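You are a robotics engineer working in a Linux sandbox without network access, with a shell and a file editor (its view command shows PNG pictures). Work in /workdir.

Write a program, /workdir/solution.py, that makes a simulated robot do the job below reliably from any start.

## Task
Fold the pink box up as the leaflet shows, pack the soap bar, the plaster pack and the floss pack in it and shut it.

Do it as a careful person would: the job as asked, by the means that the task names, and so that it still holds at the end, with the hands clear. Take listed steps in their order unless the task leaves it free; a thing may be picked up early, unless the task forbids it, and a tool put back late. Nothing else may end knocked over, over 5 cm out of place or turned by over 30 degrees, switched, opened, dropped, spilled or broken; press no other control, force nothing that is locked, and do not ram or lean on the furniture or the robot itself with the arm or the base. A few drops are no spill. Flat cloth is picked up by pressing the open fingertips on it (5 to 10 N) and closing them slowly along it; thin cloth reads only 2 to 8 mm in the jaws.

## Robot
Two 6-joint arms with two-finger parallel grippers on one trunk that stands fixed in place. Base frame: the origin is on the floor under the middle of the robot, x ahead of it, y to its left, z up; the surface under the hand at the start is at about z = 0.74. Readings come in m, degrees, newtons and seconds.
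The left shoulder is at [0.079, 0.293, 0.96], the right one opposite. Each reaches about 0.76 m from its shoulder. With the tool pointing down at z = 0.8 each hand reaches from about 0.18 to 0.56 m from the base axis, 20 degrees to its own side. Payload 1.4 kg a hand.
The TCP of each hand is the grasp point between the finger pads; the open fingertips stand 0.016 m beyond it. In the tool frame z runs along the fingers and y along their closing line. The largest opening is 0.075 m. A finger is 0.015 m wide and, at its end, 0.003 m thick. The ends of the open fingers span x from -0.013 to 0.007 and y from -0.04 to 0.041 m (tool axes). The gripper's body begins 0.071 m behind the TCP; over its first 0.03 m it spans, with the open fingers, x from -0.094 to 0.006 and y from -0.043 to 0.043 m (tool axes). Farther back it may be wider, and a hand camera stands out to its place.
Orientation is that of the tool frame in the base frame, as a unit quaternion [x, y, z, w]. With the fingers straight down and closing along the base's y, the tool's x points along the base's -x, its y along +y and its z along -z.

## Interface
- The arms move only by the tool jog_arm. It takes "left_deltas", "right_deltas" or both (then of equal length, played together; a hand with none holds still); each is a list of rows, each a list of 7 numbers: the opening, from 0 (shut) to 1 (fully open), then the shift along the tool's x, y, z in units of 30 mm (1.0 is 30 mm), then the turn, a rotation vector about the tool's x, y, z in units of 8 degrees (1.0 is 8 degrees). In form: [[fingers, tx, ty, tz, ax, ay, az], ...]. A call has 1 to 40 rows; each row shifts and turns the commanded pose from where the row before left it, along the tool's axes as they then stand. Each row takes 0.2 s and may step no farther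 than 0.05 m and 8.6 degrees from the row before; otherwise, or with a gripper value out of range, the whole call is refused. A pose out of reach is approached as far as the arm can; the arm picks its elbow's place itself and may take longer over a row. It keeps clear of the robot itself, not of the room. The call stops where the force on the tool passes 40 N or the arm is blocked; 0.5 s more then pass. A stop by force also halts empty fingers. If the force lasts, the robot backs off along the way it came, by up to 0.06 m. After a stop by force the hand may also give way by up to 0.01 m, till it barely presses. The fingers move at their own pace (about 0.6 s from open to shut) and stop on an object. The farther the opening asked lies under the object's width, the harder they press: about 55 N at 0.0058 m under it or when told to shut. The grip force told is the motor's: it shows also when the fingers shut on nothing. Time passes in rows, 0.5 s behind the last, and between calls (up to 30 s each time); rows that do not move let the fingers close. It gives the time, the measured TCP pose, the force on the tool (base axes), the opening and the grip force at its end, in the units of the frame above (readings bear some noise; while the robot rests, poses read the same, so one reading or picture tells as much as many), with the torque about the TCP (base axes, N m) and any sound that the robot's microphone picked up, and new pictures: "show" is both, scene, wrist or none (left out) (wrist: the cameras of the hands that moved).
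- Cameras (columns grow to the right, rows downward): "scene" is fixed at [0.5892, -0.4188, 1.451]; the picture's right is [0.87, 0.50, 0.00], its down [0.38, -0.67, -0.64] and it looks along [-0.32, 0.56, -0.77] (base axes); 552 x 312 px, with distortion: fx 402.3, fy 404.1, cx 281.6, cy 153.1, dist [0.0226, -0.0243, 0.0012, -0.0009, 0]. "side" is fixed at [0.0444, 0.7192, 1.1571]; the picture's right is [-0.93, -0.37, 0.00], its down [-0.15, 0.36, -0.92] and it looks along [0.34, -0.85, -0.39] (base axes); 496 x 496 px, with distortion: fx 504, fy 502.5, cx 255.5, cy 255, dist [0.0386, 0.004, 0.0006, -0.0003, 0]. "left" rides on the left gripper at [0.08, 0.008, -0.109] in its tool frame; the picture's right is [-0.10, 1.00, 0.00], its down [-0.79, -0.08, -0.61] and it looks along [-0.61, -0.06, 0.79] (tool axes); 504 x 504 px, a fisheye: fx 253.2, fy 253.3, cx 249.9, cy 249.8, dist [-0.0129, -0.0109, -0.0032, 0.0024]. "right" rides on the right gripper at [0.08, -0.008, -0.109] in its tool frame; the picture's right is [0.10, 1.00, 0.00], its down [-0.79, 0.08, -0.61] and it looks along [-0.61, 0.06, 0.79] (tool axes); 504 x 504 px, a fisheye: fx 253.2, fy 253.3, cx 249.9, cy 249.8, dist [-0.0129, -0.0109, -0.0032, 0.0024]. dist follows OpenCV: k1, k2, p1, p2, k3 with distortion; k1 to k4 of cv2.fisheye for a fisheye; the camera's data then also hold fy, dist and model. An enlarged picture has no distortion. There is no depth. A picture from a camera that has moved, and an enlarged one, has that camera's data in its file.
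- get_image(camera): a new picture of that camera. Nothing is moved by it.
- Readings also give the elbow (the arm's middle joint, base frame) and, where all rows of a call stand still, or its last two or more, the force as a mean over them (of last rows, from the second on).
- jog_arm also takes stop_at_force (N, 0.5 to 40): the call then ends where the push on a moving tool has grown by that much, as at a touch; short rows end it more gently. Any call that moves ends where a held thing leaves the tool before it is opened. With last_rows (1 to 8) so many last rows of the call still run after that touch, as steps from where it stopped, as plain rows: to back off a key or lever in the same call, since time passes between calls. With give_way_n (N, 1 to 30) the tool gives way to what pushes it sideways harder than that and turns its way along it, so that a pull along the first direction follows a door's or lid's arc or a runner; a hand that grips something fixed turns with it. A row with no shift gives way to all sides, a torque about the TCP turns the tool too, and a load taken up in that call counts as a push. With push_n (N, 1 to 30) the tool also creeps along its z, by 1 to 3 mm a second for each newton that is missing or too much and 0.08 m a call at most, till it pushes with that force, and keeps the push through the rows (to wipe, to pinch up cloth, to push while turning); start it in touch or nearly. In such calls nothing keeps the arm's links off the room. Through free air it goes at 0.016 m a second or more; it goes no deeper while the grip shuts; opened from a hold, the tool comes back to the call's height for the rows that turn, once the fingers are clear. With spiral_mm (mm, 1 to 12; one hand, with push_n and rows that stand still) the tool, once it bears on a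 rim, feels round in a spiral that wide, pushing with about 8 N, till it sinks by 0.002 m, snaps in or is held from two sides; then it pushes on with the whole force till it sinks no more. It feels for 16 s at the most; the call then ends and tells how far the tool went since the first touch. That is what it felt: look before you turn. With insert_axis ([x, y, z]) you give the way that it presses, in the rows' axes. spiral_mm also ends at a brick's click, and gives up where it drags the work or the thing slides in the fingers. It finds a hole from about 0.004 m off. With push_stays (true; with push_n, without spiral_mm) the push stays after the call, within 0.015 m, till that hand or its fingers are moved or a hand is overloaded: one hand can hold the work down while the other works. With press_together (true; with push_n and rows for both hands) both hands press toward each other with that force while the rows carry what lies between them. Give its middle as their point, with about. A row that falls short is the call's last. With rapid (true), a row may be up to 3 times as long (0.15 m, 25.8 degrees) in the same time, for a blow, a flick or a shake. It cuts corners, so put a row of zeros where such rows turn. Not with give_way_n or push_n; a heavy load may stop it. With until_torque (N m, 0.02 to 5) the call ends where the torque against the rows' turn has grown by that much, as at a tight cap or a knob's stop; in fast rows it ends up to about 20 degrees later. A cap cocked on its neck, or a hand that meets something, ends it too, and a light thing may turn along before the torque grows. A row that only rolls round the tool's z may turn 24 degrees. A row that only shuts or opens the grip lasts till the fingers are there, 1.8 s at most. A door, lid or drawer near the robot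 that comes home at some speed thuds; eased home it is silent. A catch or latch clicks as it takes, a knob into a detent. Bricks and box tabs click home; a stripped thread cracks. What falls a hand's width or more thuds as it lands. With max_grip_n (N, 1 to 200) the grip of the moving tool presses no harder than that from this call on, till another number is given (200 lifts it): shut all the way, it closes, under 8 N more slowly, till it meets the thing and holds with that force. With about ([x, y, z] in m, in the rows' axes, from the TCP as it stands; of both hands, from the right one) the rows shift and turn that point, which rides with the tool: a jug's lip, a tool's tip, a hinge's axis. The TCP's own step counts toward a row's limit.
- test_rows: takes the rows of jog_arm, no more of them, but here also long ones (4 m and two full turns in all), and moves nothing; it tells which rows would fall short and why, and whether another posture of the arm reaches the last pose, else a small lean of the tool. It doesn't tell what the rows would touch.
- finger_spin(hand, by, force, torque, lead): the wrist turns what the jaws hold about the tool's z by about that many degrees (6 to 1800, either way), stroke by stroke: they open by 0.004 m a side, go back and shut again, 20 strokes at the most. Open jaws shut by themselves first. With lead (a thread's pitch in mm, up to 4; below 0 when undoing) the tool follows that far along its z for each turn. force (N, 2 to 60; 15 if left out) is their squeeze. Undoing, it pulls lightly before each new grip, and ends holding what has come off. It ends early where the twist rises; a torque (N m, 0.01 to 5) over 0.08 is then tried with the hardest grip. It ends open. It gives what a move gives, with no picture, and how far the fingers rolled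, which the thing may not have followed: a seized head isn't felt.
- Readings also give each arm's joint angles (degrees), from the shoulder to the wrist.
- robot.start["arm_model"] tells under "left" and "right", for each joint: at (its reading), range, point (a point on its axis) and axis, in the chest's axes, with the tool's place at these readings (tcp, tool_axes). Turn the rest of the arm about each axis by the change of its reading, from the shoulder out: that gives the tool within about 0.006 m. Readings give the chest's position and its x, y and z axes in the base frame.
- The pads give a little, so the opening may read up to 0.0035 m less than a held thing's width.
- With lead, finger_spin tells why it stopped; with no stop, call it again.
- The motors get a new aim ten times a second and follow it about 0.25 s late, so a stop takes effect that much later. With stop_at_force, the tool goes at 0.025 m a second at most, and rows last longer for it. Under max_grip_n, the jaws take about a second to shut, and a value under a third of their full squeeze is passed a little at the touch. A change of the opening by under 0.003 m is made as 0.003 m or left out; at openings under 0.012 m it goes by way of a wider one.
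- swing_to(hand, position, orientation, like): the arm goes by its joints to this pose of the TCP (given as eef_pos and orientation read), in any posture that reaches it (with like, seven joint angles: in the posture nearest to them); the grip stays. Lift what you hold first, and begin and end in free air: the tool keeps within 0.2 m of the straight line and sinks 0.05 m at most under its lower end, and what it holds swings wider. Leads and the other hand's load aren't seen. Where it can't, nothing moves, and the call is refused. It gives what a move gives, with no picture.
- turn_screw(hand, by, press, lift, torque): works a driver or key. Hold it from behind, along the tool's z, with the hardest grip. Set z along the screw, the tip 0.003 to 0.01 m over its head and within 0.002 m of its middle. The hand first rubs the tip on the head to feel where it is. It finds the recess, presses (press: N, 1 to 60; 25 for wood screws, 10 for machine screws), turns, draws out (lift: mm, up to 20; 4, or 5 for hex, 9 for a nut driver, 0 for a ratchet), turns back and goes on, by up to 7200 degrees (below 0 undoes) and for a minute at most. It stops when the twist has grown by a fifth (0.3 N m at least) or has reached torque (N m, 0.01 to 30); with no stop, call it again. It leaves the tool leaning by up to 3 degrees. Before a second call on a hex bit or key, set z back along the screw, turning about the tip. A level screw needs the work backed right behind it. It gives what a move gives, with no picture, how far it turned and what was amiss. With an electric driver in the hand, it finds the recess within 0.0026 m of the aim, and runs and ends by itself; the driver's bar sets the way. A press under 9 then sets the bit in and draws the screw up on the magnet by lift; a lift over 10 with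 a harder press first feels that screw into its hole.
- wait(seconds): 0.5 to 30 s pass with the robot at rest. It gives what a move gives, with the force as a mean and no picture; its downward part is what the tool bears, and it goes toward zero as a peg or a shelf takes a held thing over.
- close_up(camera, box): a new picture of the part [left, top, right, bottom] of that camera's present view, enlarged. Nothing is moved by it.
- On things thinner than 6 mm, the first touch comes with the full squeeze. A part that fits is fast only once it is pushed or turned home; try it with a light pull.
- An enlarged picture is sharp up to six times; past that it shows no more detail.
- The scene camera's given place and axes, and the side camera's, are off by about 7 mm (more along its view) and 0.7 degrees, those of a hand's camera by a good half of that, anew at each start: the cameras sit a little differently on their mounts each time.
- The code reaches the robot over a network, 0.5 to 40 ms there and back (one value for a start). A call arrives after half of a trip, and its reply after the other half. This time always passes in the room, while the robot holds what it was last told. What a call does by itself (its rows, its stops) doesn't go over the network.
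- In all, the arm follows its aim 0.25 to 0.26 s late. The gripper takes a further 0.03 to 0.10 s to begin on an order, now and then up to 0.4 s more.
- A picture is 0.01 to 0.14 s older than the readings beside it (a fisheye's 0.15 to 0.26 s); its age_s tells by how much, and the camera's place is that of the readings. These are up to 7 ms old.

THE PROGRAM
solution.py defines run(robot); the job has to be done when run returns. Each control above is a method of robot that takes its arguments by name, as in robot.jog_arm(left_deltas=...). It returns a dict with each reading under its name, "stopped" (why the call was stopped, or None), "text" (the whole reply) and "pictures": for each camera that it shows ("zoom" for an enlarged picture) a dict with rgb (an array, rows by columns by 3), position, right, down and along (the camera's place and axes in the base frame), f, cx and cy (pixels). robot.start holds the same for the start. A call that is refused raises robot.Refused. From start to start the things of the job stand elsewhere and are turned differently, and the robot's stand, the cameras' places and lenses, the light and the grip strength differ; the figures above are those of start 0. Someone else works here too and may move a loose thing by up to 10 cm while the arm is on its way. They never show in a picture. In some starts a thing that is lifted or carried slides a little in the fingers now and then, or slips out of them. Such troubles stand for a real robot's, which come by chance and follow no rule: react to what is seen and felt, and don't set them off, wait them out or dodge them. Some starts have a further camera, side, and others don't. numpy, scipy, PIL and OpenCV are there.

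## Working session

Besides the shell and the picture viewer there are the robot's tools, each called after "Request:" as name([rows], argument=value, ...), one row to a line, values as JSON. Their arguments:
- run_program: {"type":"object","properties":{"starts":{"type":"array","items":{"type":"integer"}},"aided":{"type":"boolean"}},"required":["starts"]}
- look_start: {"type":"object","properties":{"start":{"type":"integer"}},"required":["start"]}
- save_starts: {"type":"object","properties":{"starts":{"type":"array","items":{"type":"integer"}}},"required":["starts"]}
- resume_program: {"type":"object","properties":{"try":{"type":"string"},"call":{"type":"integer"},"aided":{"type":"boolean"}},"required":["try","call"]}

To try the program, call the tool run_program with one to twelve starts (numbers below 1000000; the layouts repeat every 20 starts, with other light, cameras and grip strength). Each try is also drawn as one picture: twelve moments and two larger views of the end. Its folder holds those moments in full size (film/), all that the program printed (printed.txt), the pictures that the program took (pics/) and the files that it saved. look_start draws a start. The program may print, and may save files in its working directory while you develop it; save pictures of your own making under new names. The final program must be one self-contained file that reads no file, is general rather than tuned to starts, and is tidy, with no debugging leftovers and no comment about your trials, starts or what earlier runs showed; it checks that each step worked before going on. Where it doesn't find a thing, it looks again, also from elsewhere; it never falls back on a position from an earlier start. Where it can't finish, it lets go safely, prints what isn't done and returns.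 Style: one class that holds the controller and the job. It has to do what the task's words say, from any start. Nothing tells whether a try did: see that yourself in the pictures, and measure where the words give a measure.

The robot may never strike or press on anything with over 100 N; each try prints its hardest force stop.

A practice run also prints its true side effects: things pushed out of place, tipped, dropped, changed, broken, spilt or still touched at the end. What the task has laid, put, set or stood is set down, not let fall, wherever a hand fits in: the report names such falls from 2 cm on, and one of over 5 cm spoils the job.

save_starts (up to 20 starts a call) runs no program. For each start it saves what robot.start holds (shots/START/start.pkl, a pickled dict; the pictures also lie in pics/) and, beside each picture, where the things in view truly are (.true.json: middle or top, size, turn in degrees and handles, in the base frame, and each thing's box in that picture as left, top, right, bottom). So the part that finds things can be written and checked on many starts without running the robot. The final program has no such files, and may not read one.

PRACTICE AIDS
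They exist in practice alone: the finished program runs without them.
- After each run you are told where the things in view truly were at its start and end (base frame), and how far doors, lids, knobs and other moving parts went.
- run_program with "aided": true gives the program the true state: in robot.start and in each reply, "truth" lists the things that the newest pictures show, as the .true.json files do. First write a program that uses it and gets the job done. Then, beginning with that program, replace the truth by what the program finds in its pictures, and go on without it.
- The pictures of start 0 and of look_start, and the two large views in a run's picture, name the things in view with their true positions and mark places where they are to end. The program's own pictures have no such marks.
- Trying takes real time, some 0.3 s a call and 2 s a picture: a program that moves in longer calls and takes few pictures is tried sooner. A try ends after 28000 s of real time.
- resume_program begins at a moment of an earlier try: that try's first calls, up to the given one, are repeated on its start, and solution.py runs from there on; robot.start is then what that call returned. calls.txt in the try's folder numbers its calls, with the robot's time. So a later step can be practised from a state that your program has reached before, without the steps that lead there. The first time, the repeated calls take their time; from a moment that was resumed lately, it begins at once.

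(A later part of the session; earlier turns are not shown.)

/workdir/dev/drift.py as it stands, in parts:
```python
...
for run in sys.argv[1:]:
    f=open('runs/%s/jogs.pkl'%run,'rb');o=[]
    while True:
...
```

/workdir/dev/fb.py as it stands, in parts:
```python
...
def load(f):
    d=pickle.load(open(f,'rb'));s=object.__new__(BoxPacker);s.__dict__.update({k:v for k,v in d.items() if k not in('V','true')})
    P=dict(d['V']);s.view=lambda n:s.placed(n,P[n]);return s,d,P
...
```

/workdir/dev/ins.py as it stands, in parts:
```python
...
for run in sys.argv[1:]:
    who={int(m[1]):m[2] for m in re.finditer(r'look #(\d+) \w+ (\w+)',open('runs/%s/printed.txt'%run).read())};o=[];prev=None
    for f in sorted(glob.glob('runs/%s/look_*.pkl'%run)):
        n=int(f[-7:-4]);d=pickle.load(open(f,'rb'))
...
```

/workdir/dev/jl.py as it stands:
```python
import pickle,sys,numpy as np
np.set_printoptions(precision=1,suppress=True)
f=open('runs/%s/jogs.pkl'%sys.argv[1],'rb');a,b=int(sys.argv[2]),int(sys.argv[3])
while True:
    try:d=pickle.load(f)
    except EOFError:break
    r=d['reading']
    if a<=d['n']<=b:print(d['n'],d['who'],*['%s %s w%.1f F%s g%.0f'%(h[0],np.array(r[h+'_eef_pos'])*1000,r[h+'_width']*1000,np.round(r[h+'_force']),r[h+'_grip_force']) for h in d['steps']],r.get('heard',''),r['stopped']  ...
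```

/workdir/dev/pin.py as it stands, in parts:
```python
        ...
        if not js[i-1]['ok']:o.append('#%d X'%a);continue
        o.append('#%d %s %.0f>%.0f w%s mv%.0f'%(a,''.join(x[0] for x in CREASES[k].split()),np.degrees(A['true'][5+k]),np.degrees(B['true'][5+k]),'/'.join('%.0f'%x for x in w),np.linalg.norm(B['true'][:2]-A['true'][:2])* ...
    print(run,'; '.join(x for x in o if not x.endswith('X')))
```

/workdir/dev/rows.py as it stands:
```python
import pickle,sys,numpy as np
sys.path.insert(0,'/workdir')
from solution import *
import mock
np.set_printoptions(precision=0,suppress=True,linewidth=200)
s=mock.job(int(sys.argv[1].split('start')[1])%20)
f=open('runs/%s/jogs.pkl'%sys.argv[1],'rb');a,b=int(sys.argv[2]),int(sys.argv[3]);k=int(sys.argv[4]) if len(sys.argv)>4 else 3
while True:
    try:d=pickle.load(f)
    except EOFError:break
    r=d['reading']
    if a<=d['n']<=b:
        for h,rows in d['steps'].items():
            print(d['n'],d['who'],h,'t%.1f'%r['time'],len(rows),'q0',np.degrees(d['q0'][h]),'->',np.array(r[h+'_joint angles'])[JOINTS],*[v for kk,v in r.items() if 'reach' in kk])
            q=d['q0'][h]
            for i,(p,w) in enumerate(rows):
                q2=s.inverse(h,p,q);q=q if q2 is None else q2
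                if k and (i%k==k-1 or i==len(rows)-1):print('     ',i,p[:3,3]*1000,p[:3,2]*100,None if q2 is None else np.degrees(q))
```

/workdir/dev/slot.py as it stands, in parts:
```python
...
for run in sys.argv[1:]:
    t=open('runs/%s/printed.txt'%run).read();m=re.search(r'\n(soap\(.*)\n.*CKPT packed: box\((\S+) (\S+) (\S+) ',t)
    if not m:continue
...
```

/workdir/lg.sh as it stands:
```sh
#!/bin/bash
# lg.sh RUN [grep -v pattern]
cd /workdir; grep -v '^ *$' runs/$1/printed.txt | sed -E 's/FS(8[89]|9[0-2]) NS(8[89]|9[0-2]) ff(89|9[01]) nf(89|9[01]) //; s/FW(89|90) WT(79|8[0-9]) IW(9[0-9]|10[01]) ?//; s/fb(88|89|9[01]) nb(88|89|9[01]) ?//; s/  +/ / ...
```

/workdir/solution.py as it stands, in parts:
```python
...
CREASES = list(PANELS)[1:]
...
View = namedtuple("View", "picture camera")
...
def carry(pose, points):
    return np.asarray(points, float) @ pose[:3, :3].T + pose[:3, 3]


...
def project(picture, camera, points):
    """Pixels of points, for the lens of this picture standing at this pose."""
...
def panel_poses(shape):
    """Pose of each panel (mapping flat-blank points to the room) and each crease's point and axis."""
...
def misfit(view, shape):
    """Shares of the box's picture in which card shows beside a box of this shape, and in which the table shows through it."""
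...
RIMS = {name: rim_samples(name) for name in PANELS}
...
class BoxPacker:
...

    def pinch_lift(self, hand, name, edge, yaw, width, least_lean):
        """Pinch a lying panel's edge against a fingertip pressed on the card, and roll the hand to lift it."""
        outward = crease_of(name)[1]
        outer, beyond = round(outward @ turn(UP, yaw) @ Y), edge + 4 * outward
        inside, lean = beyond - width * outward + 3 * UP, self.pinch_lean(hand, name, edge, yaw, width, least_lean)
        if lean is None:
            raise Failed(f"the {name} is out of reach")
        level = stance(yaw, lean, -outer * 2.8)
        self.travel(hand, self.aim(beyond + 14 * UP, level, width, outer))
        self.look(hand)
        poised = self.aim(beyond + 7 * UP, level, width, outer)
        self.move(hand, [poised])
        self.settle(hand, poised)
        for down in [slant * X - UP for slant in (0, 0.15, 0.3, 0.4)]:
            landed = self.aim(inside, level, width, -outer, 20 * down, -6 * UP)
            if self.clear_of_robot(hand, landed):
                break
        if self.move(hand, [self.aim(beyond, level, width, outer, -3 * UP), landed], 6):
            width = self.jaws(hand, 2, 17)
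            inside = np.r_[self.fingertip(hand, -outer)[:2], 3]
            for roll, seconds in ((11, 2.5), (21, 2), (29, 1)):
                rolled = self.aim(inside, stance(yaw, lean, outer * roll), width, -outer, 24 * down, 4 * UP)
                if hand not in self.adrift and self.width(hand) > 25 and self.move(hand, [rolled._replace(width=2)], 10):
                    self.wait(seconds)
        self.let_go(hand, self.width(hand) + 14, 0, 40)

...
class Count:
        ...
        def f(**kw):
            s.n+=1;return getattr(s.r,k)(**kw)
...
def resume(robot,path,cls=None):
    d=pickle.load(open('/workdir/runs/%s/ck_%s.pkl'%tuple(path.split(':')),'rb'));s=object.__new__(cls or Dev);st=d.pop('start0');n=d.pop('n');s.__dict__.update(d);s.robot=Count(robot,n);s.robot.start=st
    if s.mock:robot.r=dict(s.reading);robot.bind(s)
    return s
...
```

```bash
cd /workdir && cat > dev/pin2.py <<'E'
import pickle,glob,sys,re,numpy as np
sys.path.insert(0,'/workdir')
from solution import *
np.set_printoptions(precision=0,suppress=True,linewidth=200)
for run in sys.argv[1:]:
    who={int(m[1]):m[2] for m in re.finditer(r'look #(\d+) \w+ (\w+)',open('runs/%s/printed.txt'%run).read())}
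    T={int(l.split()[0]):float(l.split()[1]) for l in open('runs/%s/calls.txt'%run) if l.split() and l.split()[0].isdigit()}
    J=[];f=open('runs/%s/jogs.pkl'%run,'rb')
    while True:
        try:J.append(pickle.load(f))
        except EOFError:break
    L={int(f.split('_')[-1][:-4]):f for f in sorted(glob.glob('runs/%s/look_*.pkl'%run))};ns=sorted(L)
    for a,b in zip(ns,ns[1:]):
        if who.get(a)!='pinch_lift':continue
        A,B=pickle.load(open(L[a],'rb')),pickle.load(open(L[b],'rb'));h=A['name']
        js=[d for d in J if a<d['n']<b]
        jw=[d for d in js if d['who']=='jaws']
        if not jw:continue
        i=js.index(jw[0]);ch=np.degrees(B['true'][5:]-A['true'][5:]);k=np.abs(ch).argmax()
        nm=''.join(x[0] for x in CREASES[k].split())
        if nm not in os.environ.get('K','fs ns').split() if (os:=__import__('os')) else 0:continue
        seq=[d for d in js[i-1:] if d['who'] in('pinch_lift',) or d is jw[0]]
        print(run[-7:],'#%d %s %.0f>%.0f'%(a,nm,np.degrees(A['true'][5+k]),np.degrees(B['true'][5+k])),' '.join('w%.0f/F%.0f%s'%(d['reading'][h+'_width']*1000,d['reading'][h+'_force'][2],'' if d['ok'] else '!'+(d['reading']['stopped'] or 'short').split(':')[-1][1:16]) for d in seq))
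E
python3 dev/pin2.py 067_start{24,25,26,28,29,32,34,35,36,38} 064_start{2,3,7}
```

```text
start24 #73 ns 0>12 w70/F27 w62/F27 w61/F20 w46/F22 w45/F20
start24 #93 ns 12>16 w70/F27 w60/F27 w56/F21 w45/F21 w45/F20
start24 #156 fs 0>10 w69/F28 w67/F28 w66/F21 w42/F21
start24 #175 fs 10>17 w69/F27 w66/F27 w55/F20 w46/F20 w45/F18
start25 #59 fs 0>3 w70/F28 w66/F28 w24/F19
start25 #74 fs 3>10 w70/F27 w67/F26 w66/F22 w26/F19
start25 #93 fs 10>13 w69/F27 w63/F26 w57/F20 w45/F19 w45/F19
start25 #113 fs 13>12 w70/F28 w64/F27 w58/F0!the force on th
start25 #131 fs 12>12 w70/F27 w62/F28 w52/F19 w25/F0
start25 #150 fs 12>11 w70/F9 w32/F10 w1/F3
start25 #185 fs 11>11 w70/F9 w34/F10 w20/F4
start25 #202 fs 11>20 w70/F9 w33/F10 w28/F7 w25/F8 w25/F9
start26 #59 fs 0>8 w69/F26 w64/F27 w64/F22 w49/F16
start26 #77 fs 8>12 w69/F27 w61/F27 w60/F22 w40/F-1!the arm was blo
start26 #97 fs 12>20 w69/F27 w60/F27 w52/F20 w45/F19 w40/F0!the arm was blo
start26 #188 ns 0>9 w70/F28 w66/F28 w64/F20 w50/F20
start26 #206 ns 9>12 w70/F27 w64/F27 w62/F20 w55/F20 w45/F21
start26 #225 ns 12>16 w70/F27 w64/F27 w62/F22 w52/F-0!the force on th
start28 #59 ns 0>9 w70/F28 w64/F27 w63/F20 w52/F20
start28 #77 ns 9>18 w70/F28 w64/F27 w62/F22 w57/F19 w45/F20
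start28 #150 fs 0>9 w69/F27 w65/F27 w64/F22 w51/F21
start28 #169 fs 9>15 w69/F26 w65/F28 w63/F21 w55/F20 w45/F17
start29 #59 ns 0>8 w70/F28 w62/F28 w62/F21 w45/F20
start29 #78 ns 8>16 w70/F27 w63/F28 w56/F21 w46/F20 w45/F20
start29 #138 fs 0>8 w69/F29 w64/F28 w63/F21 w55/F23
start29 #157 fs 8>12 w69/F27 w64/F28 w62/F22 w55/F0!the force on th
start29 #177 fs 12>19 w69/F28 w62/F28 w58/F21 w46/F21 w45/F20
start32 #59 fs 0>10 w70/F28 w67/F28 w65/F22 w46/F22
start32 #77 fs 10>20 w70/F27 w66/F27 w64/F22 w46/F17 w45/F16
start32 #172 ns 0>13 w70/F27 w65/F28 w64/F20 w59/F20 w45/F19
start32 #191 ns 13>21 w69/F28 w63/F27 w60/F22 w52/F19 w44/F20
start34 #59 fs 0>8 w69/F26 w63/F26 w62/F20 w52/F19
start34 #77 fs 8>9 w69/F27 w61/F27 w55/F0!the force on th
start34 #95 fs 9>13 w69/F28 w63/F28 w46/F19 w46/F18 w45/F18
start34 #116 fs 13>12 w69/F28 w62/F27 w56/F0!the force on th
start34 #133 fs 12>12 w69/F26 w62/F26 w56/F-0!the force on th
start34 #150 fs 12>18 w69/F26 w60/F27 w51/F18 w46/F20 w45/F20
start34 #211 ns 0>9 w70/F29 w65/F29 w64/F21 w59/F22 w29/F18
start34 #250 ns 9>18 w70/F29 w64/F29 w61/F23 w46/F20 w45/F19
start35 #59 ns 0>10 w70/F28 w65/F27 w63/F21 w55/F20
start35 #76 ns 10>17 w70/F26 w64/F27 w58/F19 w46/F18 w45/F20
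start35 #137 fs 0>10 w69/F28 w67/F28 w66/F22 w24/F20
start35 #156 fs 10>18 w69/F26 w64/F28 w62/F22 w55/F21 w45/F20
start36 #59 fs 0>6 w69/F29 w65/F28 w64/F22 w43/F16
start36 #78 fs 6>15 w70/F28 w62/F28 w58/F21 w45/F17 w39/F0!the arm was blo
start36 #149 ns 0>8 w70/F30 w65/F28 w64/F21 w41/F20
start36 #168 ns 8>18 w70/F30 w64/F28 w63/F21 w57/F20 w45/F18
start38 #59 fs 0>8 w69/F25 w63/F26 w61/F21 w38/F18
start38 #78 fs 8>20 w69/F27 w67/F27 w64/F20 w45/F18 w45/F16
start38 #141 ns 0>9 w70/F25 w64/F26 w64/F19 w49/F20
start38 #159 ns 9>20 w70/F26 w64/F25 w61/F20 w46/F19 w45/F18
_start2 #59 fs 0>8 w61/F30 w58/F27 w57/F23 w53/F22
_start2 #75 fs 8>10 w61/F29 w58/F27 w57/F21 w39/F20
_start2 #93 fs 10>14 w61/F28 w57/F28 w49/F20 w46/F21 w45/F21
_start2 #165 ns -0>7 w62/F28 w57/F28 w56/F20 w44/F21
_start2 #182 ns 7>12 w61/F27 w56/F28 w55/F22 w49/F21 w45/F21
_start3 #59 fs 0>8 w62/F29 w58/F29 w57/F22 w45/F20
_start3 #77 fs 8>14 w61/F29 w56/F29 w55/F23 w46/F21 w45/F22
_start3 #176 ns 0>12 w61/F29 w57/F28 w57/F21 w51/F22 w45/F21
_start7 #59 fs 0>8 w62/F29 w58/F28 w58/F23 w40/F20
_start7 #78 fs 8>13 w62/F28 w58/F29 w55/F23 w46/F20 w45/F20
_start7 #152 ns 0>8 w62/F28 w58/F28 w57/F21 w54/F22 w21/F18
_start7 #173 ns 8>19 w62/F28 w55/F27 w53/F23 w46/F21 w45/F22
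```

```bash
cd /workdir && W=200 ./lg.sh 067_start34 | grep -v 'held thing' | sed -n '/CKPT lid/,$p' | head -60; python3 dev/jl.py 067_start34 786 812 | cut -c1-200
```

```text
1150.7 #733 CKPT lid: box(350 -73 -8.0 t0) fb94 nb92 fw92 nw92 FL60
 shift to [340. -40. 0.]
 look #737 right grip_wall: m[2] err[-4.5 -2.6 0. ] -0.6 WT+2 hand[-0.5 1.2 -0.4]
 look #749 right make_room: m[2] err[-4.4 -3.5 0. ] -0.5 WT+2 hand[-0.4 -0.5 -0.9]
1170.7 #749 shifted: box(347 -39 0.0 t0) fb94 nb92 fw92 nw92 FL60
 shift to [340. -40. 0.]
 look #753 right grip_wall: m[5] err[-3.9 -3.9 0. ] -0.5 WT+2 hand[-0.3 -0.3 -1. ]
 look #763 right make_room: m[3] err[-3.6 -4.2 0. ] -0.6 FW+2 WT+2 hand[-0.2 -0.5 -0.4]
1189.8 #763 shifted: box(347 -38 0.0 t0) fb94 nb92 fw92 nw92 FL60
 look #767 right press_on: m[0] err[-4.6 -4.9 0. ] -0.6 FW+2 WT+2 hand[0.4 -0.3 0.4]
 look #772 left grip_wall: m[16] err[-6. -5. 0.] -0.5 FW+2 WT+2 hand[-1.6 -2.3 0.2]
 look #792 right raise_back: m[9] err[-5.2 -3. 0. ] -0.4 FW+3 WT+2 LID+2 hand[0.1 -0. 0. ]
1252.7 #792 CKPT back: box(348 -37 0.0 t0) fb94 nb92 BW41 fw92 nw92 FL60
 sight #796 grasp True sc0.92 soap(497 14 74) true(501 19 750 -106 t0)
 look #806 left put_in: m[220, 132] err[13.8 25. 0. ] -14.4 FW+3 WT+2 BW+2 LID+3 fw-7 hand[0. 0. 0.]
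1277.3 #806 MISHAP Failed ['pack', 'pack_good', 'put_in', 'look', 'look']: box(241 -129 -1.0 t1) fb94 nb92 BW38 fw99 nw93 FL61
Mishap: the box is not where it was.
 find_box #823 err[-5.9 -5.7 0. ] -0.4 FW+3 WT+2 fw-7 FL-3
 sight #826 grasp True sc0.87 plas(498 -130 77) true(502 -127 749 -99 t0)
 look #836 right put_in: m[5] err[-5.3 -2.4 0. ] -0.3 FW+3 WT+2 hand[0.3 -0.5 -0. ]
1329.7 #838 put_in: R[-32.8 -26. 12.6] w45.6 g12 F[1 0 1] box(241 -129 -1.0 t0) fb94 nb92 BW38 fw92 nw92 FL60 right hand out of reach, approached as far as the arm can: row 5 (row 5: the arm would mee
 sight #842 put_in True sc0.39 plas(202 -157 -1) true(208 -156 752 -178 t0)
 sight #847 grasp True sc0.88 flos(487 -241 72) true(496 -240 749 -105 t0)
 look #855 right put_in: m[68, 60] err[-5. -3. 0.] -0.2 FW+3 WT+2 hand[0.1 -0.6 0. ]
 sight #862 put_in True sc0.70 flos(273 -157 -5) true(279 -157 752 179 t0)
 sight #866 grasp True sc0.92 soap(497 16 71) true(500 21 750 -106 t0)
 look #874 left put_in: m[97, 114] err[-4.9 -2.8 0. ] -0.1 FW+3 WT+2 hand[0.1 0. -0.3]
1387.1 #878 put_in: L[-1. 43.5 11.7] w50.1 g12 F[0 0 -1] box(241 -129 -1.0 t0) fb94 nb92 BW38 fw92 nw92 FL60 left hand out of reach, approached as far as the arm can: row 6 (row 6: the arm would meet 
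 sight #882 put_in True sc0.93 soap(239 -87 -1) true(240 -86 753 0 t0)
soap(239 -87 -1) true(240 -86 753 0 t0) plas(202 -157 -1) true(208 -156 752 -178 t0) flos(273 -157 -5) true(279 -157 752 179 t0)
1391.2 #882 CKPT packed: box(241 -129 -1.0 t0) fb94 nb92 BW38 fw92 nw92 FL60
1401.3 #886 hold_ridge: R[-1.1 -104.8 93. ] w0.0 g40 F[0 0 0] box(241 -129 -1.0 t0) fb94 nb92 BW38 fw92 nw92 FL60 right hand out of reach, approached as far as the arm can: row 14 (row 14: the arm wou
1401.3 #886 MISHAP Failed ['shut', 'lower_lid', 'hold_ridge', 'travel']: box(241 -129 -1.0 t0) fb94 nb92 BW38 fw92 nw92 FL60 right hand out of reach, approached as far as the arm can: row 14 (row 14: 
Mishap: the right arm was stopped on its way.
1404.8 #890 let_go: R[-1.1 -104.7 93. ] w0.0 g41 F[0 0 0] box(241 -129 -1.0 t0) fb94 nb92 BW38 fw92 nw92 FL60 right hand out of reach, approached as far as the arm can: row 1 (row 1: the arm would mee
1406.5 #892 let_go: R[-1.4 -104.4 92.8] w15.0 g0 F[0 0 0] box(241 -129 -1.0 t0) fb94 nb92 BW38 fw92 nw92 FL60 right hand out of reach, approached as far as the arm can: row 1 (row 1: the arm would mee
1408.8 #894 park: R[-2.7 -103.9 156.6] w15.0 g0 F[2 -1 -1] box(241 -129 -1.0 t0) fb94 nb92 BW38 fw92 nw92 FL60 right hand out of reach, approached as far as the arm can: row 2 (row 2: the arm would me
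Mishap: it found no way there; nothing moved.
1412.4 #899 let_go: R[-2.6 -103.8 156.8] w15.0 g0 F[1 0 -1] box(241 -129 -1.0 t0) fb94 nb92 BW38 fw92 nw92 FL60 right hand out of reach, approached as far as the arm can: row 1 (row 1: the arm would m
1414.1 #901 let_go: R[-2.6 -103.7 156.7] w30.0 g0 F[1 0 0] box(241 -129 -1.0 t0) fb94 nb92 BW38 fw92 nw92 FL60 right hand out of reach, approached as far as the arm can: row 1 (row 1: the arm would me
1416.2 #903 park: R[-2.6 -103.7 156.8] w30.0 g0 F[0 0 0] box(241 -129 -1.0 t0) fb94 nb92 BW38 fw92 nw92 FL60 right hand out of reach, approached as far as the arm can: row 1 (row 1: the arm would meet
Mishap: it found no way there; nothing moved.
1419.8 #908 let_go: R[-2.6 -103.7 156.7] w30.0 g0 F[-1 0 -1] box(241 -129 -1.0 t0) fb94 nb92 BW38 fw92 nw92 FL60 right hand out of reach, approached as far as the arm can: row 1 (row 1: the arm would 
1421.4 #910 let_go: R[-2.8 -103.9 156.9] w44.9 g0 F[0 0 0] box(241 -129 -1.0 t0) fb94 nb92 BW38 fw92 nw92 FL60 right hand out of reach, approached as far as the arm can: row 1 (row 1: the arm would me
1423.4 #912 park: R[-2.8 -103.9 157. ] w44.9 g0 F[-1 0 0] box(241 -129 -1.0 t0) fb94 nb92 BW38 fw92 nw92 FL60 right hand out of reach, approached as far as the arm can: row 1 (row 1: the arm would mee
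Mishap: it found no way there; nothing moved.
1426.9 #917 let_go: R[-2.8 -103.9 157. ] w44.9 g0 F[0 0 0] box(241 -129 -1.0 t0) fb94 nb92 BW38 fw92 nw92 FL60 right hand out of reach, approached as far as the arm can: row 1 (row 1: the arm would me
1428.6 #919 let_go: R[-2.8 -103.8 156.9] w60.1 g0 F[0 0 0] box(241 -129 -1.0 t0) fb94 nb92 BW38 fw92 nw92 FL60 right hand out of reach, approached as far as the arm can: row 1 (row 1: the arm would me
1430.7 #921 park: R[-2.8 -103.8 156.9] w60.1 g0 F[0 1 -1] box(241 -129 -1.0 t0) fb94 nb92 BW38 fw92 nw92 FL60 right hand out of reach, approached as far as the arm can: row 1 (row 1: the arm would mee
Mishap: it found no way there; nothing moved.
NOT DONE end
786 raise_back l [343.8  62.5 800.5] w27.3 F[0. 2. 0.] g0  
787 raise_back l [346.   60.  801.7] w27.3 F[-1.  2.  0.] g0  
789 raise_back l [343.1 302.4 818.9] w27.4 F[-2. -1.  0.] g0  
790 raise_back r [339.5 -30.3 830.3] w0.0 F[-0.  0. -0.] g37  
793 park r [ 299.7 -359.   979.9] w0.0 F[ 0. -0.  0.] g37  
794 go_over l [500.6  16.7 831.6] w74.8 F[-4.  1. -0.] g0  
797 grasp l [505.6  15.5 791.5] w74.8 F[-1.  1.  0.] g0  
798 grasp l [499.2  18.4 778.2] w74.8 F[ 1.  0. -0.] g0  
799 grasp l [505.9  14.  791. ] w74.8 F[-2.  1.  0.] g0  
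800 grasp l [498.6  17.5 780.2] w74.8 F[ 4. -2. -0.] g0  
801 grasp l [503.1  15.4 763.2] w74.8 F[-0. -0.  0.] g0  
802 grasp l [502.7  14.9 761.2] w74.8 F[ 3. -1. -0.] g0  
803 jaws l [502.6  16.2 759.2] w49.8 F[-0.  0.  0.] g11  
804 put_in l [360.1  -1.7 830.7] w49.8 F[ 4. -1. -1.] g10  
807 back_off l [502.   18.9 759.7] w49.8 F[ 1. -0.  2.] g11  
808 let_go l [502.   19.  759.6] w49.8 F[ 1. -1.  0.] g11  
809 jaws l [500.1  19.7 759.4] w64.8 F[0. 1. 1.] g0  
810 let_go l [501.3  36.1 798.2] w64.8 F[-1. -0. -0.] g0  
811 let_go r [ 299.5 -358.6  979.6] w0.0 F[ 0. -0. -1.] g38  
812 jaws r [ 299.4 -358.6  979.5] w15.0 F[-1.  0.  0.] g0  
```

```bash
cd /workdir && cat dev/vw.py; python3 - <<'E'
import pickle,numpy as np,sys,cv2
sys.path.insert(0,'/workdir')
from solution import *
d=pickle.load(open('runs/067_start34/view_796.pkl','rb'))
print(d['T']['pink box']['centre'],d['T']['pink box']['yaw'],d['state'][:4])
pic,cam=d['v'][0];im=pic['rgb'].copy()
for name,pose in panel_poses(d['state'])[0].items():
    for u in project(pic,cam,carry(pose,RIMS[name][0])):cv2.circle(im,tuple(int(round(x)) for x in u),1,(0,255,0),-1)
e=pickle.load(open('runs/067_start34/look_806.pkl','rb'))
cv2.imwrite('pics/m.png',np.hstack([im,e['picture']['rgb']])[...,::-1])
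E
```

```text
import pickle,sys,numpy as np,cv2
sys.path.insert(0,'/workdir')
from solution import *
rows=[]
for spec in sys.argv[1:]:
    run,n=spec.split(':');d=pickle.load(open('runs/%s/view_%s.pkl'%(run,n),'rb'));v=View(*d['v'][0]);name=d['name']
    c=np.array(d['T'][name]['centre']);mid=np.r_[c[:2],d['state'][2]+0.018]
    o=overhead(v,mid,100,MM);L=likeness(name,o,MM)
    m=np.dstack([(L[...,0]>0)*255,(L[...,1]>0)*120,(L[...,0]<0)*120]).astype(np.uint8)
    rows.append(np.vstack([o.astype(np.uint8),m]))
cv2.imwrite('pics/m.png',np.hstack(rows)[...,::-1])
[0.296, -0.102, 0.741] -21.0 [ 0.3 -0.   0.7 -0. ]
```

View /workdir/pics/m.png

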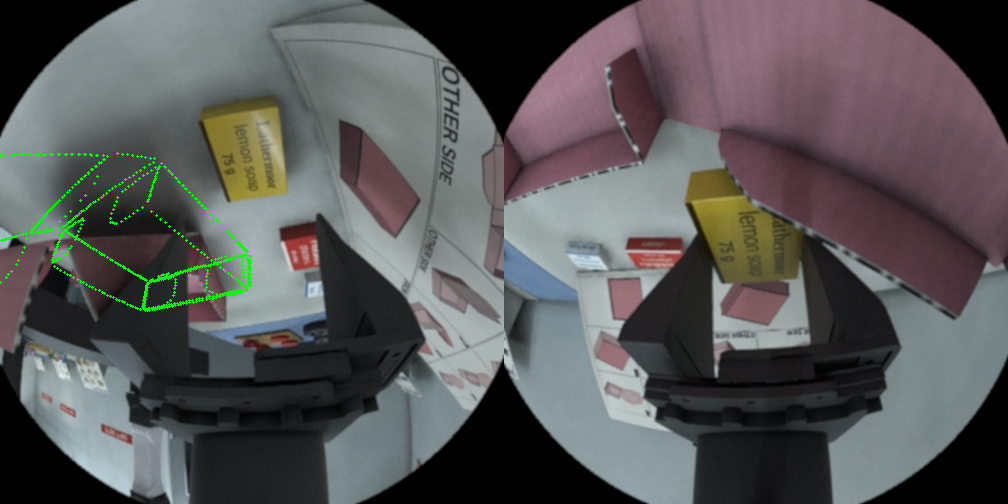

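```bash
cd /workdir && cat dev/slot.py; python3 dev/slot.py 067_start{24,26,28,29,32,34,35,36,38}; python3 - <<'E'
import pickle,numpy as np,sys,glob
sys.path.insert(0,'/workdir')
from solution import *
for r in (24,26,28,29,32,34,35,36,38):
    o=[]
    for f in sorted(glob.glob('runs/067_start%d/view_*.pkl'%r)):
        d=pickle.load(open(f,'rb'))
        if len(d['v'])==1:o.append('%s:%d'%(f[-7:-4],1000*misfit(View(*d['v'][0]),d['state']).sum()))
    print(r,*o)
E
W=200 ./lg.sh 067_start26 | grep -v 'held thing' | sed -n '/CKPT back/,/CKPT packed/p' | cut -c1-170
```

```text
import sys,re,numpy as np
for run in sys.argv[1:]:
    t=open('runs/%s/printed.txt'%run).read();m=re.search(r'\n(soap\(.*)\n.*CKPT packed: box\((\S+) (\S+) (\S+) ',t)
    if not m:continue
    x,y,a=map(float,m.groups()[1:]);c,s=np.cos(np.radians(a)),np.sin(np.radians(a));o=[]
    for n,e,tr in re.findall(r'(\w+)\(([^)]*)\) true\(([^)]*)\)',m[1]):
        p=list(map(float,tr.replace('t','').split()));dx,dy=p[0]-x,p[1]-y;u,v=np.sign(c)*(c*dx+s*dy),-s*dx+c*dy;w=dict(soap=(0,41),plas=(-30,-26),flos=(39,-25))[n]
        o.append('%s(%+.0f %+.0f z%.0f %+.0f t%.0f)'%(n,u-w[0],v-w[1],p[2]-740,(p[3]-a+90)%180-90,p[4]))
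    print(run,*o)
067_start24 soap(-8 +5 z13 +0 t0) plas(-9 -3 z12 +0 t0) flos(-3 -1 z12 -88 t0)
067_start26 soap(-5 +5 z13 +0 t0) plas(-6 +2 z12 +0 t0) flos(-2 -2 z12 +1 t0)
067_start28 soap(-6 +3 z13 +1 t0) plas(-4 +2 z12 +1 t0) flos(+1 -3 z12 +1 t0)
067_start29 soap(-5 +5 z13 -1 t0) plas(-7 +4 z12 +0 t0) flos(+0 -2 z12 -89 t0)
067_start32 soap(-6 +5 z13 -1 t0) plas(-7 +0 z12 +0 t0) flos(-1 -4 z12 +1 t0)
067_start34 soap(-2 +2 z13 +1 t0) plas(-3 -2 z12 +3 t0) flos(-1 -2 z12 +0 t0)
067_start35 soap(-5 +3 z13 -1 t0) plas(-7 -3 z12 +1 t0) flos(-4 -3 z12 +1 t0)
067_start36 soap(-4 +2 z13 +1 t0) plas(-4 -4 z12 +0 t0) flos(-2 -4 z12 +1 t0)
067_start38 soap(-4 +2 z13 +0 t0) plas(-8 -1 z12 +1 t0) flos(-5 -4 z12 +0 t0)
24 688:74 691:7 698:8 702:0 711:11 715:0 722:7 754:8 773:8 789:11 792:0 808:50 812:35 828:62
26 145:0 154:0 777:1 780:1 789:1 797:2 806:1 816:1 824:1 833:1 842:1 852:1 877:1 896:60 900:19 916:48 919:18 935:38
28 125:0 132:0 638:12 647:3 650:0 657:20 689:4 708:48 712:66 729:45 732:1 751:44
29 669:4 677:0 681:18 690:3 693:11 702:2 705:0 712:4 745:1 760:45 764:53 781:47 784:19 801:70
32 126:0 132:0 136:0 143:0 147:0 154:0 600:1 607:0 611:0 617:0 759:15 772:15 776:1 779:5 794:53 798:9 814:38
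34 796:348 826:2 842:2 847:5 862:50 866:10 882:53
35 693:15 700:0 704:0 713:2 746:0 762:7 766:25 782:9 786:0 804:48
36 125:2 132:0 641:0 647:0 651:7 660:2 694:4 710:19 714:1 731:13 735:19 752:116
38 628:0 659:10 662:3 679:9 682:1 696:48 700:8 719:95
1226.8 #773 CKPT back: box(348 -41 0.0 t0) fb94 nb91 BW41 fw92 nw93 FL59
 sight #777 grasp False sc0.90 flos(507 -114 -83) true(517 -116 749 -81 t0)
 sight #780 grasp True sc0.94 flos(508 -114 -81) true(517 -116 749 -81 t0)
 sight #789 grasp True sc0.95 flos(509 -114 -82) true(517 -116 749 -81 t0)
 sight #797 grasp True sc0.91 flos(508 -115 -83) true(517 -116 749 -81 t0)
 sight #806 grasp True sc0.96 flos(509 -115 -81) true(517 -116 749 -81 t0)
 sight #816 grasp True sc0.92 flos(509 -115 -81) true(517 -116 749 -81 t0)
 sight #824 grasp True sc0.91 flos(509 -115 -81) true(517 -116 749 -81 t0)
 sight #833 grasp True sc0.97 flos(509 -115 -81) true(517 -116 749 -81 t0)
 sight #842 grasp True sc0.92 flos(509 -115 -81) true(517 -116 749 -81 t0)
 sight #852 grasp True sc0.92 flos(509 -115 -82) true(517 -116 749 -81 t0)
1323.6 #858 MISHAP Failed ['pack', 'pack_good']: box(348 -41 0.0 t0) fb94 nb91 BW41 fw92 nw93 FL59
Mishap: the floss pack cannot be packed.
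 find_box #874 err[-6.6 -1.2 0. ] 0.0 nb-4 FW+4 WT+2
 sight #877 grasp True sc0.97 flos(509 -115 -81) true(517 -116 749 -81 t0)
 look #889 right put_in: m[66, 64] err[-6.7 -1.7 0. ] 0.2 nb-4 FW+4 WT+2 hand[0.3 -1.1 -0.3]
 sight #896 put_in True sc0.76 flos(382 -64 3) true(385 -69 752 -179 t0)
 sight #900 grasp True sc0.90 plas(501 37 -96) true(505 39 749 -98 t0)
 look #910 left put_in: m[36] err[-6.1 -1.7 0. ] 0.3 nb-3 FW+4 WT+2 hand[-0.4 -0.4 0.2]
 sight #916 put_in True sc0.86 plas(312 -66 -3) true(313 -66 752 0 t0)
 sight #919 grasp True sc0.90 soap(502 192 88) true(507 192 750 -90 t0)
 look #926 left put_in: m[44, 44] err[-6.9 -0.7 0. ] 0.3 nb-3 FW+4 WT+2 hand[-0.7 -0.5 -0.4]
 sight #935 put_in True sc0.93 soap(340 5 0) true(344 3 753 0 t0)
soap(340 5 0) true(344 3 753 0 t0) plas(312 -66 -3) true(313 -67 752 0 t0) flos(382 -64 3) true(386 -70 752 -179 t0)
1436.8 #935 CKPT packed: box(349 -43 0.0 t0) fb94 nb91 BW41 fw92 nw93 FL59
```

```bash
cd /workdir && cat mock.py dev/m.py dev/ed.py mk20.sh
```

```text
import pickle,sys,json,glob,numpy as np
from scipy.spatial.transform import Rotation as Rot
from scipy.spatial import ConvexHull
from showtrue import truth
def prism(levels): return np.array([(x,y,z) for z,xs,ys in levels for x in xs for y in ys],float)
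def parts(w,sg=1):
    h=w/2;P={}
    for s in(-1,1):
        def lv(z,x0,t,i=0): return (z,(x0,7),(s*(h+i),s*(h+t)))
        P['tip%d'%s]=prism([lv(16,-3,2.5),lv(-18,-33,8)]);P['mid%d'%s]=prism([lv(-18,-33,8),lv(-42,-62,19)]);P['root%d'%s]=prism([lv(-42,-62,19),lv(-54,-94,24),lv(-68,-94,24)])
    P['body']=prism([(z,(-94,6),(-43,43)) for z in(-62,-86)])
    P['motor']=np.array([(-44+31*np.cos(a),31*np.sin(a),z) for a in np.arange(8)*np.pi/4+np.pi/8 for z in(-86,-190)])
    P['stalk']=prism([(z,(-15,80),(sg*8-5,sg*8+5)) for z in(-114,-125)])
    P['cam']=prism([(z,(73,104),(sg*8-13,sg*8+13)) for z in(-103,-135)])
    return P
_c={}
def solid(P):
    H=ConvexHull(P);E={tuple(sorted((s[i],s[(i+1)%3]))) for s in H.simplices for i in range(3)}
    pts=np.concatenate([np.linspace(P[a],P[b],max(2,int(np.linalg.norm(P[a]-P[b])/8))) for a,b in E])
    return pts,np.unique(H.equations.round(4),axis=0)
def hand(w,sg):
    k=(round(w),sg)
    if k not in _c:_c[k]={n:solid(P) for n,P in parts(round(w),sg).items()}
    return _c[k]
def sd(eq,p): return (p@eq[:,:3].T+eq[:,3]).max(1).min()
class Mock:
    class Refused(Exception): pass
    def __init__(s,n,check=True):
        s.start=pickle.load(open(f'/workdir/shots/{n}/start.pkl','rb'));s.T=truth(n);s.start['truth']=list(s.T.values());s.r=dict(s.start);s.t=0;s.tag='';s.check=check;s.worst={};s.trace=[]
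    def bind(s,job): s.job=job;s.P={h:job.command[h] for h in('left','right')};s.q={h:job.read_joints(h) for h in s.P};s.w={h:job.opening[h] for h in s.P}
    def note(s,k,d,lim):
        k=(s.tag,k[0]),k[1]
        if d<lim and d<s.worst.get(k[0],(99,))[0]:s.worst[k[0]]=(d,k[1],s.t)
    def collide(s,moved):
        import solution as S
        G={}
        for h in s.P:
            T=s.job.true_tool(h,s.q[h]).copy();T[:3,3]*=1000;_,pt,ax=s.job.forward(h,s.q[h]);pt=pt*1000
            balls=[(pt[4]+28*ax[4],42),(pt[3],45)]+[(p,35) for p in np.linspace(pt[2],pt[3],7)]
            G[h]=(T,np.linalg.inv(T),hand(s.w[h],1 if h=='left' else -1),balls)
        W={h:{n:S.carry(G[h][0],v[0]) for n,v in G[h][2].items()} for h in G}
        for a,b in(('left','right'),('right','left')):
            allp=S.carry(G[a][1],np.concatenate(list(W[b].values())))
            for n,(p,eq) in G[a][2].items():
                s.note(('hands',a+n),sd(eq,allp),30)
                for c,r in G[b][3]:s.note(('hands',a+n+'-arm'),np.linalg.norm(W[a][n]-c,axis=1).min()-r,30)
            for c,r in G[a][3]:
                for c2,r2 in G[b][3]:s.note(('hands','arms'),np.linalg.norm(c-c2)-r-r2,30)
        poses,_=S.panel_poses(s.job.state)
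        for h in moved:
            for n,p in W[h].items():
                s.note(('plate',h+n),np.maximum.reduce([p[:,0]-170,np.abs(p[:,1])-450,800-p[:,2],p[:,2]-853]).min(),8)
                if not n.startswith('tip'):s.note(('table',h+n),p[:,2].min()-740,8)
                for k,t in s.T.items():
                    if 'size' in t and not k.startswith('pink box') and 'centre' in t:
                        l=np.abs((p-np.array(t['centre'])*1000)@S.turn(S.UP,t['yaw']))-np.array(t['size'])*500
                        s.note((k,h+n),l.max(1).min(),3)
            for k,T in poses.items():
                if k not in _c:
                    o=S.outline(k);g=np.stack(np.meshgrid(*[np.linspace(o[:,i].min(),o[:,i].max(),14) for i in(0,1)],[0]),-1).reshape(-1,3);_c[k]=g[S.on_panel(k,g,1e-4)]
                p=S.carry(G[h][1],S.carry(T,_c[k])*1000)
                for n,(_,eq) in G[h][2].items():
                    if not n.startswith('tip'):s.note((k,h+n),sd(eq,p)-1.5,2)
    def report(s):
        for (tag,k),(d,n,t) in s.worst.items():print('  near: t=%.0f %s: %s / %s %.0f'%(t,tag,k,n,d))
    def jog_arm(s,left_deltas=None,right_deltas=None,**k):
        import solution as S
        r=dict(s.r);r['pictures']={};D={h:v for h,v in(('left',left_deltas),('right',right_deltas)) if v}
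        for i in range(len(next(iter(D.values())))):
            for h in D:
                w=D[h][i]
                assert np.linalg.norm(w[1:4])*.03<=0.05 and np.linalg.norm(w[4:])*8<=8.6 and 0<=w[0]<=1,w
                s.P[h]=s.P[h]@S.nudge(np.r_[np.array(w[1:4])*.03,np.radians(w[4:])*8]);q=s.job.inverse(h,s.P[h],s.q[h])
                if s.job.joint_room(h,q)<0: print('MOCK: limit',s.tag,h,s.P[h][:3,3]*1000,None if q is None else np.degrees(q))
                if q is not None:s.q[h]=q
                if not(k.get('max_grip_n',200)<200 or s.__dict__.get('hold'+h)):s.w[h]=w[0]*75
                if 'max_grip_n' in k:
                    s.__dict__['hold'+h]=k['max_grip_n']<200
                    s.w[h]=s.w[h]-8 if k['max_grip_n']<200 else w[0]*75
                r[h+'_width']=s.w[h]/1000
            s.t+=.2
            if s.check:s.collide(D)
        for h in D:r[h+'_eef_pos']=s.P[h][:3,3].tolist();r[h+'_orientation']=Rot.from_matrix(s.P[h][:3,:3]).as_quat().tolist();r[h+'_joint angles']=np.insert(np.degrees(s.q[h]),2,0).tolist()
        s.t+=.5;r['time']=s.t;r['stopped']=None;s.r=r;return r
    def swing_to(s,hand,position,orientation,like):
        import solution as S
        h=hand;s.P[h]=S.frame(position,Rot.from_quat(orientation).as_matrix());s.q[h]=np.radians(like)[S.JOINTS];r=dict(s.r)
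        r[h+'_eef_pos']=position;r[h+'_orientation']=orientation;r[h+'_joint angles']=like;s.r=r;return r
    def wait(s,seconds): s.t+=seconds;return s.r
    def get_image(s,camera):
        p=dict(s.start['pictures'][camera]);p['rgb']=p['rgb']*0+100;return {'pictures':{camera:p},'text':'','stopped':None}
    def close_up(s,camera,box): return {'pictures':{'zoom':s.get_image(camera)['pictures'][camera]}}
def job(n,cls='Dev'):
    import solution as S
    return S.fresh(Mock(n),getattr(S,cls))
if __name__=='__main__':
    import solution as S
    S.COMPLIANCE=S.COMPLIANCE*0
    for a in sys.argv[1:]:
        if a=='-':continue
        m=Mock(int(a),'-' not in sys.argv);print('start',a);S.run(m);m.report();print('  mock time %.0f'%m.t)
def run(robot):
    s=fresh(robot);s.box_from_truth();T=robot.T
    s.goods={g:np.r_[T[g]['centre'][:2],np.radians(T[g]['yaw'])] for g in GOODS};s.row_end=max(s.top_of(g)[:,0].max() for g in GOODS)
    s.table_edge=round((T['soap bar']['centre'][0]-.35)*20)/20
    def sight(h,n,*a):
        T[n]['centre'][:2]=s.goods[n][:2];T[n]['yaw']=np.degrees(s.goods[n][2]);return True
    s.sight=sight
    for nm in('shift_box','drag','drag_blank'):
        def w(*a,f=getattr(s,nm),nm=nm):
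            print(' %s %s(%.0f %.0f %.0f)'%(nm[0].upper(),str(a[0])[:2],*(a[-1]*[1000,1000,57.3])),end='');return f(*a)
        setattr(s,nm,w)
    f0=s.folded;s.folded=lambda n,p:f0(n,p)+[0,0,20*(s.angle(n)>2)]
    wd=s.width;s.width=lambda h:48 if s.opening[h]==0 and s.packing else max(wd(h),1)
    s.packing=False
    def step(f,*a):
        try:f(*a)
        except Failed as e:
            import traceback;print('   FAILED',e,[x.name for x in traceback.extract_tb(e.__traceback__)][1:]);raise
    step(s.calibrate);step(s.fold_sides);step(s.fold_ears)
    s.wait=lambda t:setattr(s,'clicks',2)
    step(s.fold_front);step(s.fold_lid);step(s.raise_back);s.packing=True;step(s.pack);s.packing=False
    step(s.shut)
def sub(p,a,b,n=1):
    s=open(p).read();assert s.count(a)>=1,(p,a);assert n is None or s.count(a)==n,(p,a,s.count(a));open(p,'w').write(s.replace(a,b))
def block(p,a,b,new):
    s=open(p).read();i=s.index(a);j=s.index(b,i) if b else len(s);open(p,'w').write(s[:i]+new+s[j:])
H,A,S,F,O,L,P,J=['/workdir/src/'+n for n in '00_head.py 10_arm.py 20_see.py 25_find.py 30_fold.py 40_lid.py 45_pack.py 50_job.py'.split()]
#!/bin/bash
cd /workdir; ./mk.sh dev/m.py && (python3 mock.py $1 0 1 2 3 4 5 6 7 8 9 > /tmp/m1.txt 2>&1 & python3 mock.py $1 10 11 12 13 14 15 16 17 18 19 > /tmp/m2.txt 2>&1; wait); cat /tmp/m1.txt /tmp/m2.txt | sed 's/  near:.*//' | grep -v '^FAILED\|^$' | tr -d '\n' | sed 's/start /\n/g; s/  */ /g' | cut -c1-330
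```

```bash
cd /workdir && python3 dev/jl.py 067_start26 774 808 | cut -c1-200; python3 dev/jl.py 067_start26 875 889 | cut -c1-200; python3 dev/rows.py 067_start26 781 786 10 | cut -c1-150;python3 dev/vw.py 067_start26:789 067_start26:877
```

```text
774 park l [294.4 359.6 979.7] w27.3 F[0. 1. 0.] g0  
775 go_over r [ 506.4 -116.   831.5] w74.9 F[ 0. -1.  1.] g0  
778 go_over r [ 517.8 -111.8  835. ] w74.9 F[-0. -1.  0.] g0  
781 grasp r [ 517.8 -112.8  791.6] w71.0 F[ 2.  0. -0.] g0  
782 grasp r [ 514.7 -113.2  786. ] w71.0 F[ 1. -0. -1.] g0  
783 grasp r [ 515.4 -114.   787.3] w71.0 F[-0. -0. -1.] g0  
784 grasp r [ 518.1 -112.3  772.1] w71.0 F[-2. -0.  2.] g0  
785 jaws r [ 518.  -112.2  772.1] w71.0 F[-1.  0.  1.] g0  
786 grasp r [ 517.2 -113.5  838.3] w71.0 F[-1. -0. -1.] g0  
787 go_over r [ 518.4 -111.9  836.3] w74.9 F[-0.  0. -0.] g0  
790 grasp r [ 518.4 -112.6  792. ] w71.0 F[-2. -1.  0.] g0  
791 grasp r [ 517.1 -113.3  787.4] w71.0 F[ 2.  1. -0.] g0  
792 grasp r [ 517.5 -111.6  771.3] w71.0 F[-4. -1.  2.] g0  
793 jaws r [ 518.  -112.3  771.7] w71.0 F[-2. -1.  2.] g0  
794 grasp r [ 518.8 -112.7  838.2] w71.0 F[-1. -0. -1.] g0  
795 go_over r [ 518.6 -112.3  833. ] w74.9 F[1. 0. 1.] g0  
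798 grasp r [ 518.1 -113.3  791.9] w71.0 F[-0. -0.  0.] g0  
799 grasp r [ 513.3 -115.2  783.5] w71.0 F[2. 1. 0.] g0  
800 grasp r [ 515.7 -114.5  788.2] w71.0 F[-0.  1. -1.] g0  
801 grasp r [ 517.9 -113.   771. ] w71.0 F[-0.  1.  2.] g0  
802 jaws r [ 517.9 -113.   771.1] w71.0 F[0. 0. 2.] g0  
803 grasp r [ 518.  -113.5  837.7] w71.0 F[-0.  0. -0.] g0  
804 go_over r [ 518.  -111.7  834.3] w74.9 F[3. 2. 0.] g0  
807 grasp r [ 518.5 -113.8  791. ] w71.0 F[-0. -0.  1.] g0  
808 grasp r [ 515.9 -114.1  785.9] w71.0 F[-0. -0.  0.] g0  
875 go_over r [ 519.  -110.9  834.5] w74.9 F[1. 0. 0.] g0  
878 grasp r [ 519.  -111.6  791.8] w71.0 F[ 0. -0. -0.] g0  
879 grasp r [ 513.1 -114.7  782.6] w71.0 F[0. 1. 1.] g0  
880 grasp r [ 517.  -113.2  789.6] w71.0 F[-0. -0.  1.] g0  
881 grasp r [ 517.8 -113.6  789.3] w71.0 F[1. 1. 0.] g0  
882 grasp r [ 518.7 -111.7  769.4] w71.0 F[-0.  0.  1.] g0  
883 grasp r [ 517.5 -111.8  766.5] w71.0 F[-0.  0.  2.] g0  
884 grasp r [ 515.7 -113.4  760.1] w71.0 F[-1. -1.  3.] g0  
885 grasp r [ 515.6 -113.5  760.2] w71.0 F[-1. -0.  1.] g0  
886 jaws r [ 514.2 -113.4  759.5] w46.8 F[ 1. -0.  4.] g12  
887 put_in r [387.5 -59.7 829.8] w46.8 F[ 1. -1. -0.] g13  
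781 grasp right t1240.8 3 q0 [ 21.  51.  64.  58.  73. -76.] -> [ 21.  54.  67.  52.  72. -78.]
      2 [ 516. -113.  788.] [ -1.  32. -95.] [ 21.  55.  68.  51.  72. -78.]
782 grasp right t1241.6 1 q0 [ 21.  54.  67.  52.  72. -78.] -> [ 21.  54.  68.  51.  72. -78.]
      0 [ 514. -114.  784.] [ -1.  32. -95.] [ 21.  54.  69.  50.  72. -78.]
783 grasp right t1242.3 1 q0 [ 21.  54.  68.  51.  72. -78.] -> [ 21.  54.  68.  51.  72. -78.]
      0 [ 515. -114.  786.] [ -1.  32. -95.] [ 21.  55.  68.  51.  72. -78.]
784 grasp right t1243.7 4 q0 [ 21.  54.  68.  51.  72. -78.] -> [ 21.  56.  68.  49.  72. -78.]
      3 [ 516. -113.  762.] [ -1.  32. -95.] [ 21.  57.  69.  47.  72. -78.]
785 jaws right t1244.4 1 q0 [ 21.  56.  68.  49.  72. -78.] -> [ 21.  56.  68.  49.  72. -78.]
      0 [ 516. -113.  762.] [ -1.  32. -95.] [ 21.  57.  69.  47.  72. -78.]
786 grasp right t1246.0 5 q0 [ 21.  56.  68.  49.  72. -78.] -> [ 21.  52.  61.  61.  72. -78.]
      4 [ 518. -113.  842.] [ -0.  32. -95.] [ 21.  51.  61.  61.  72. -78.]
```

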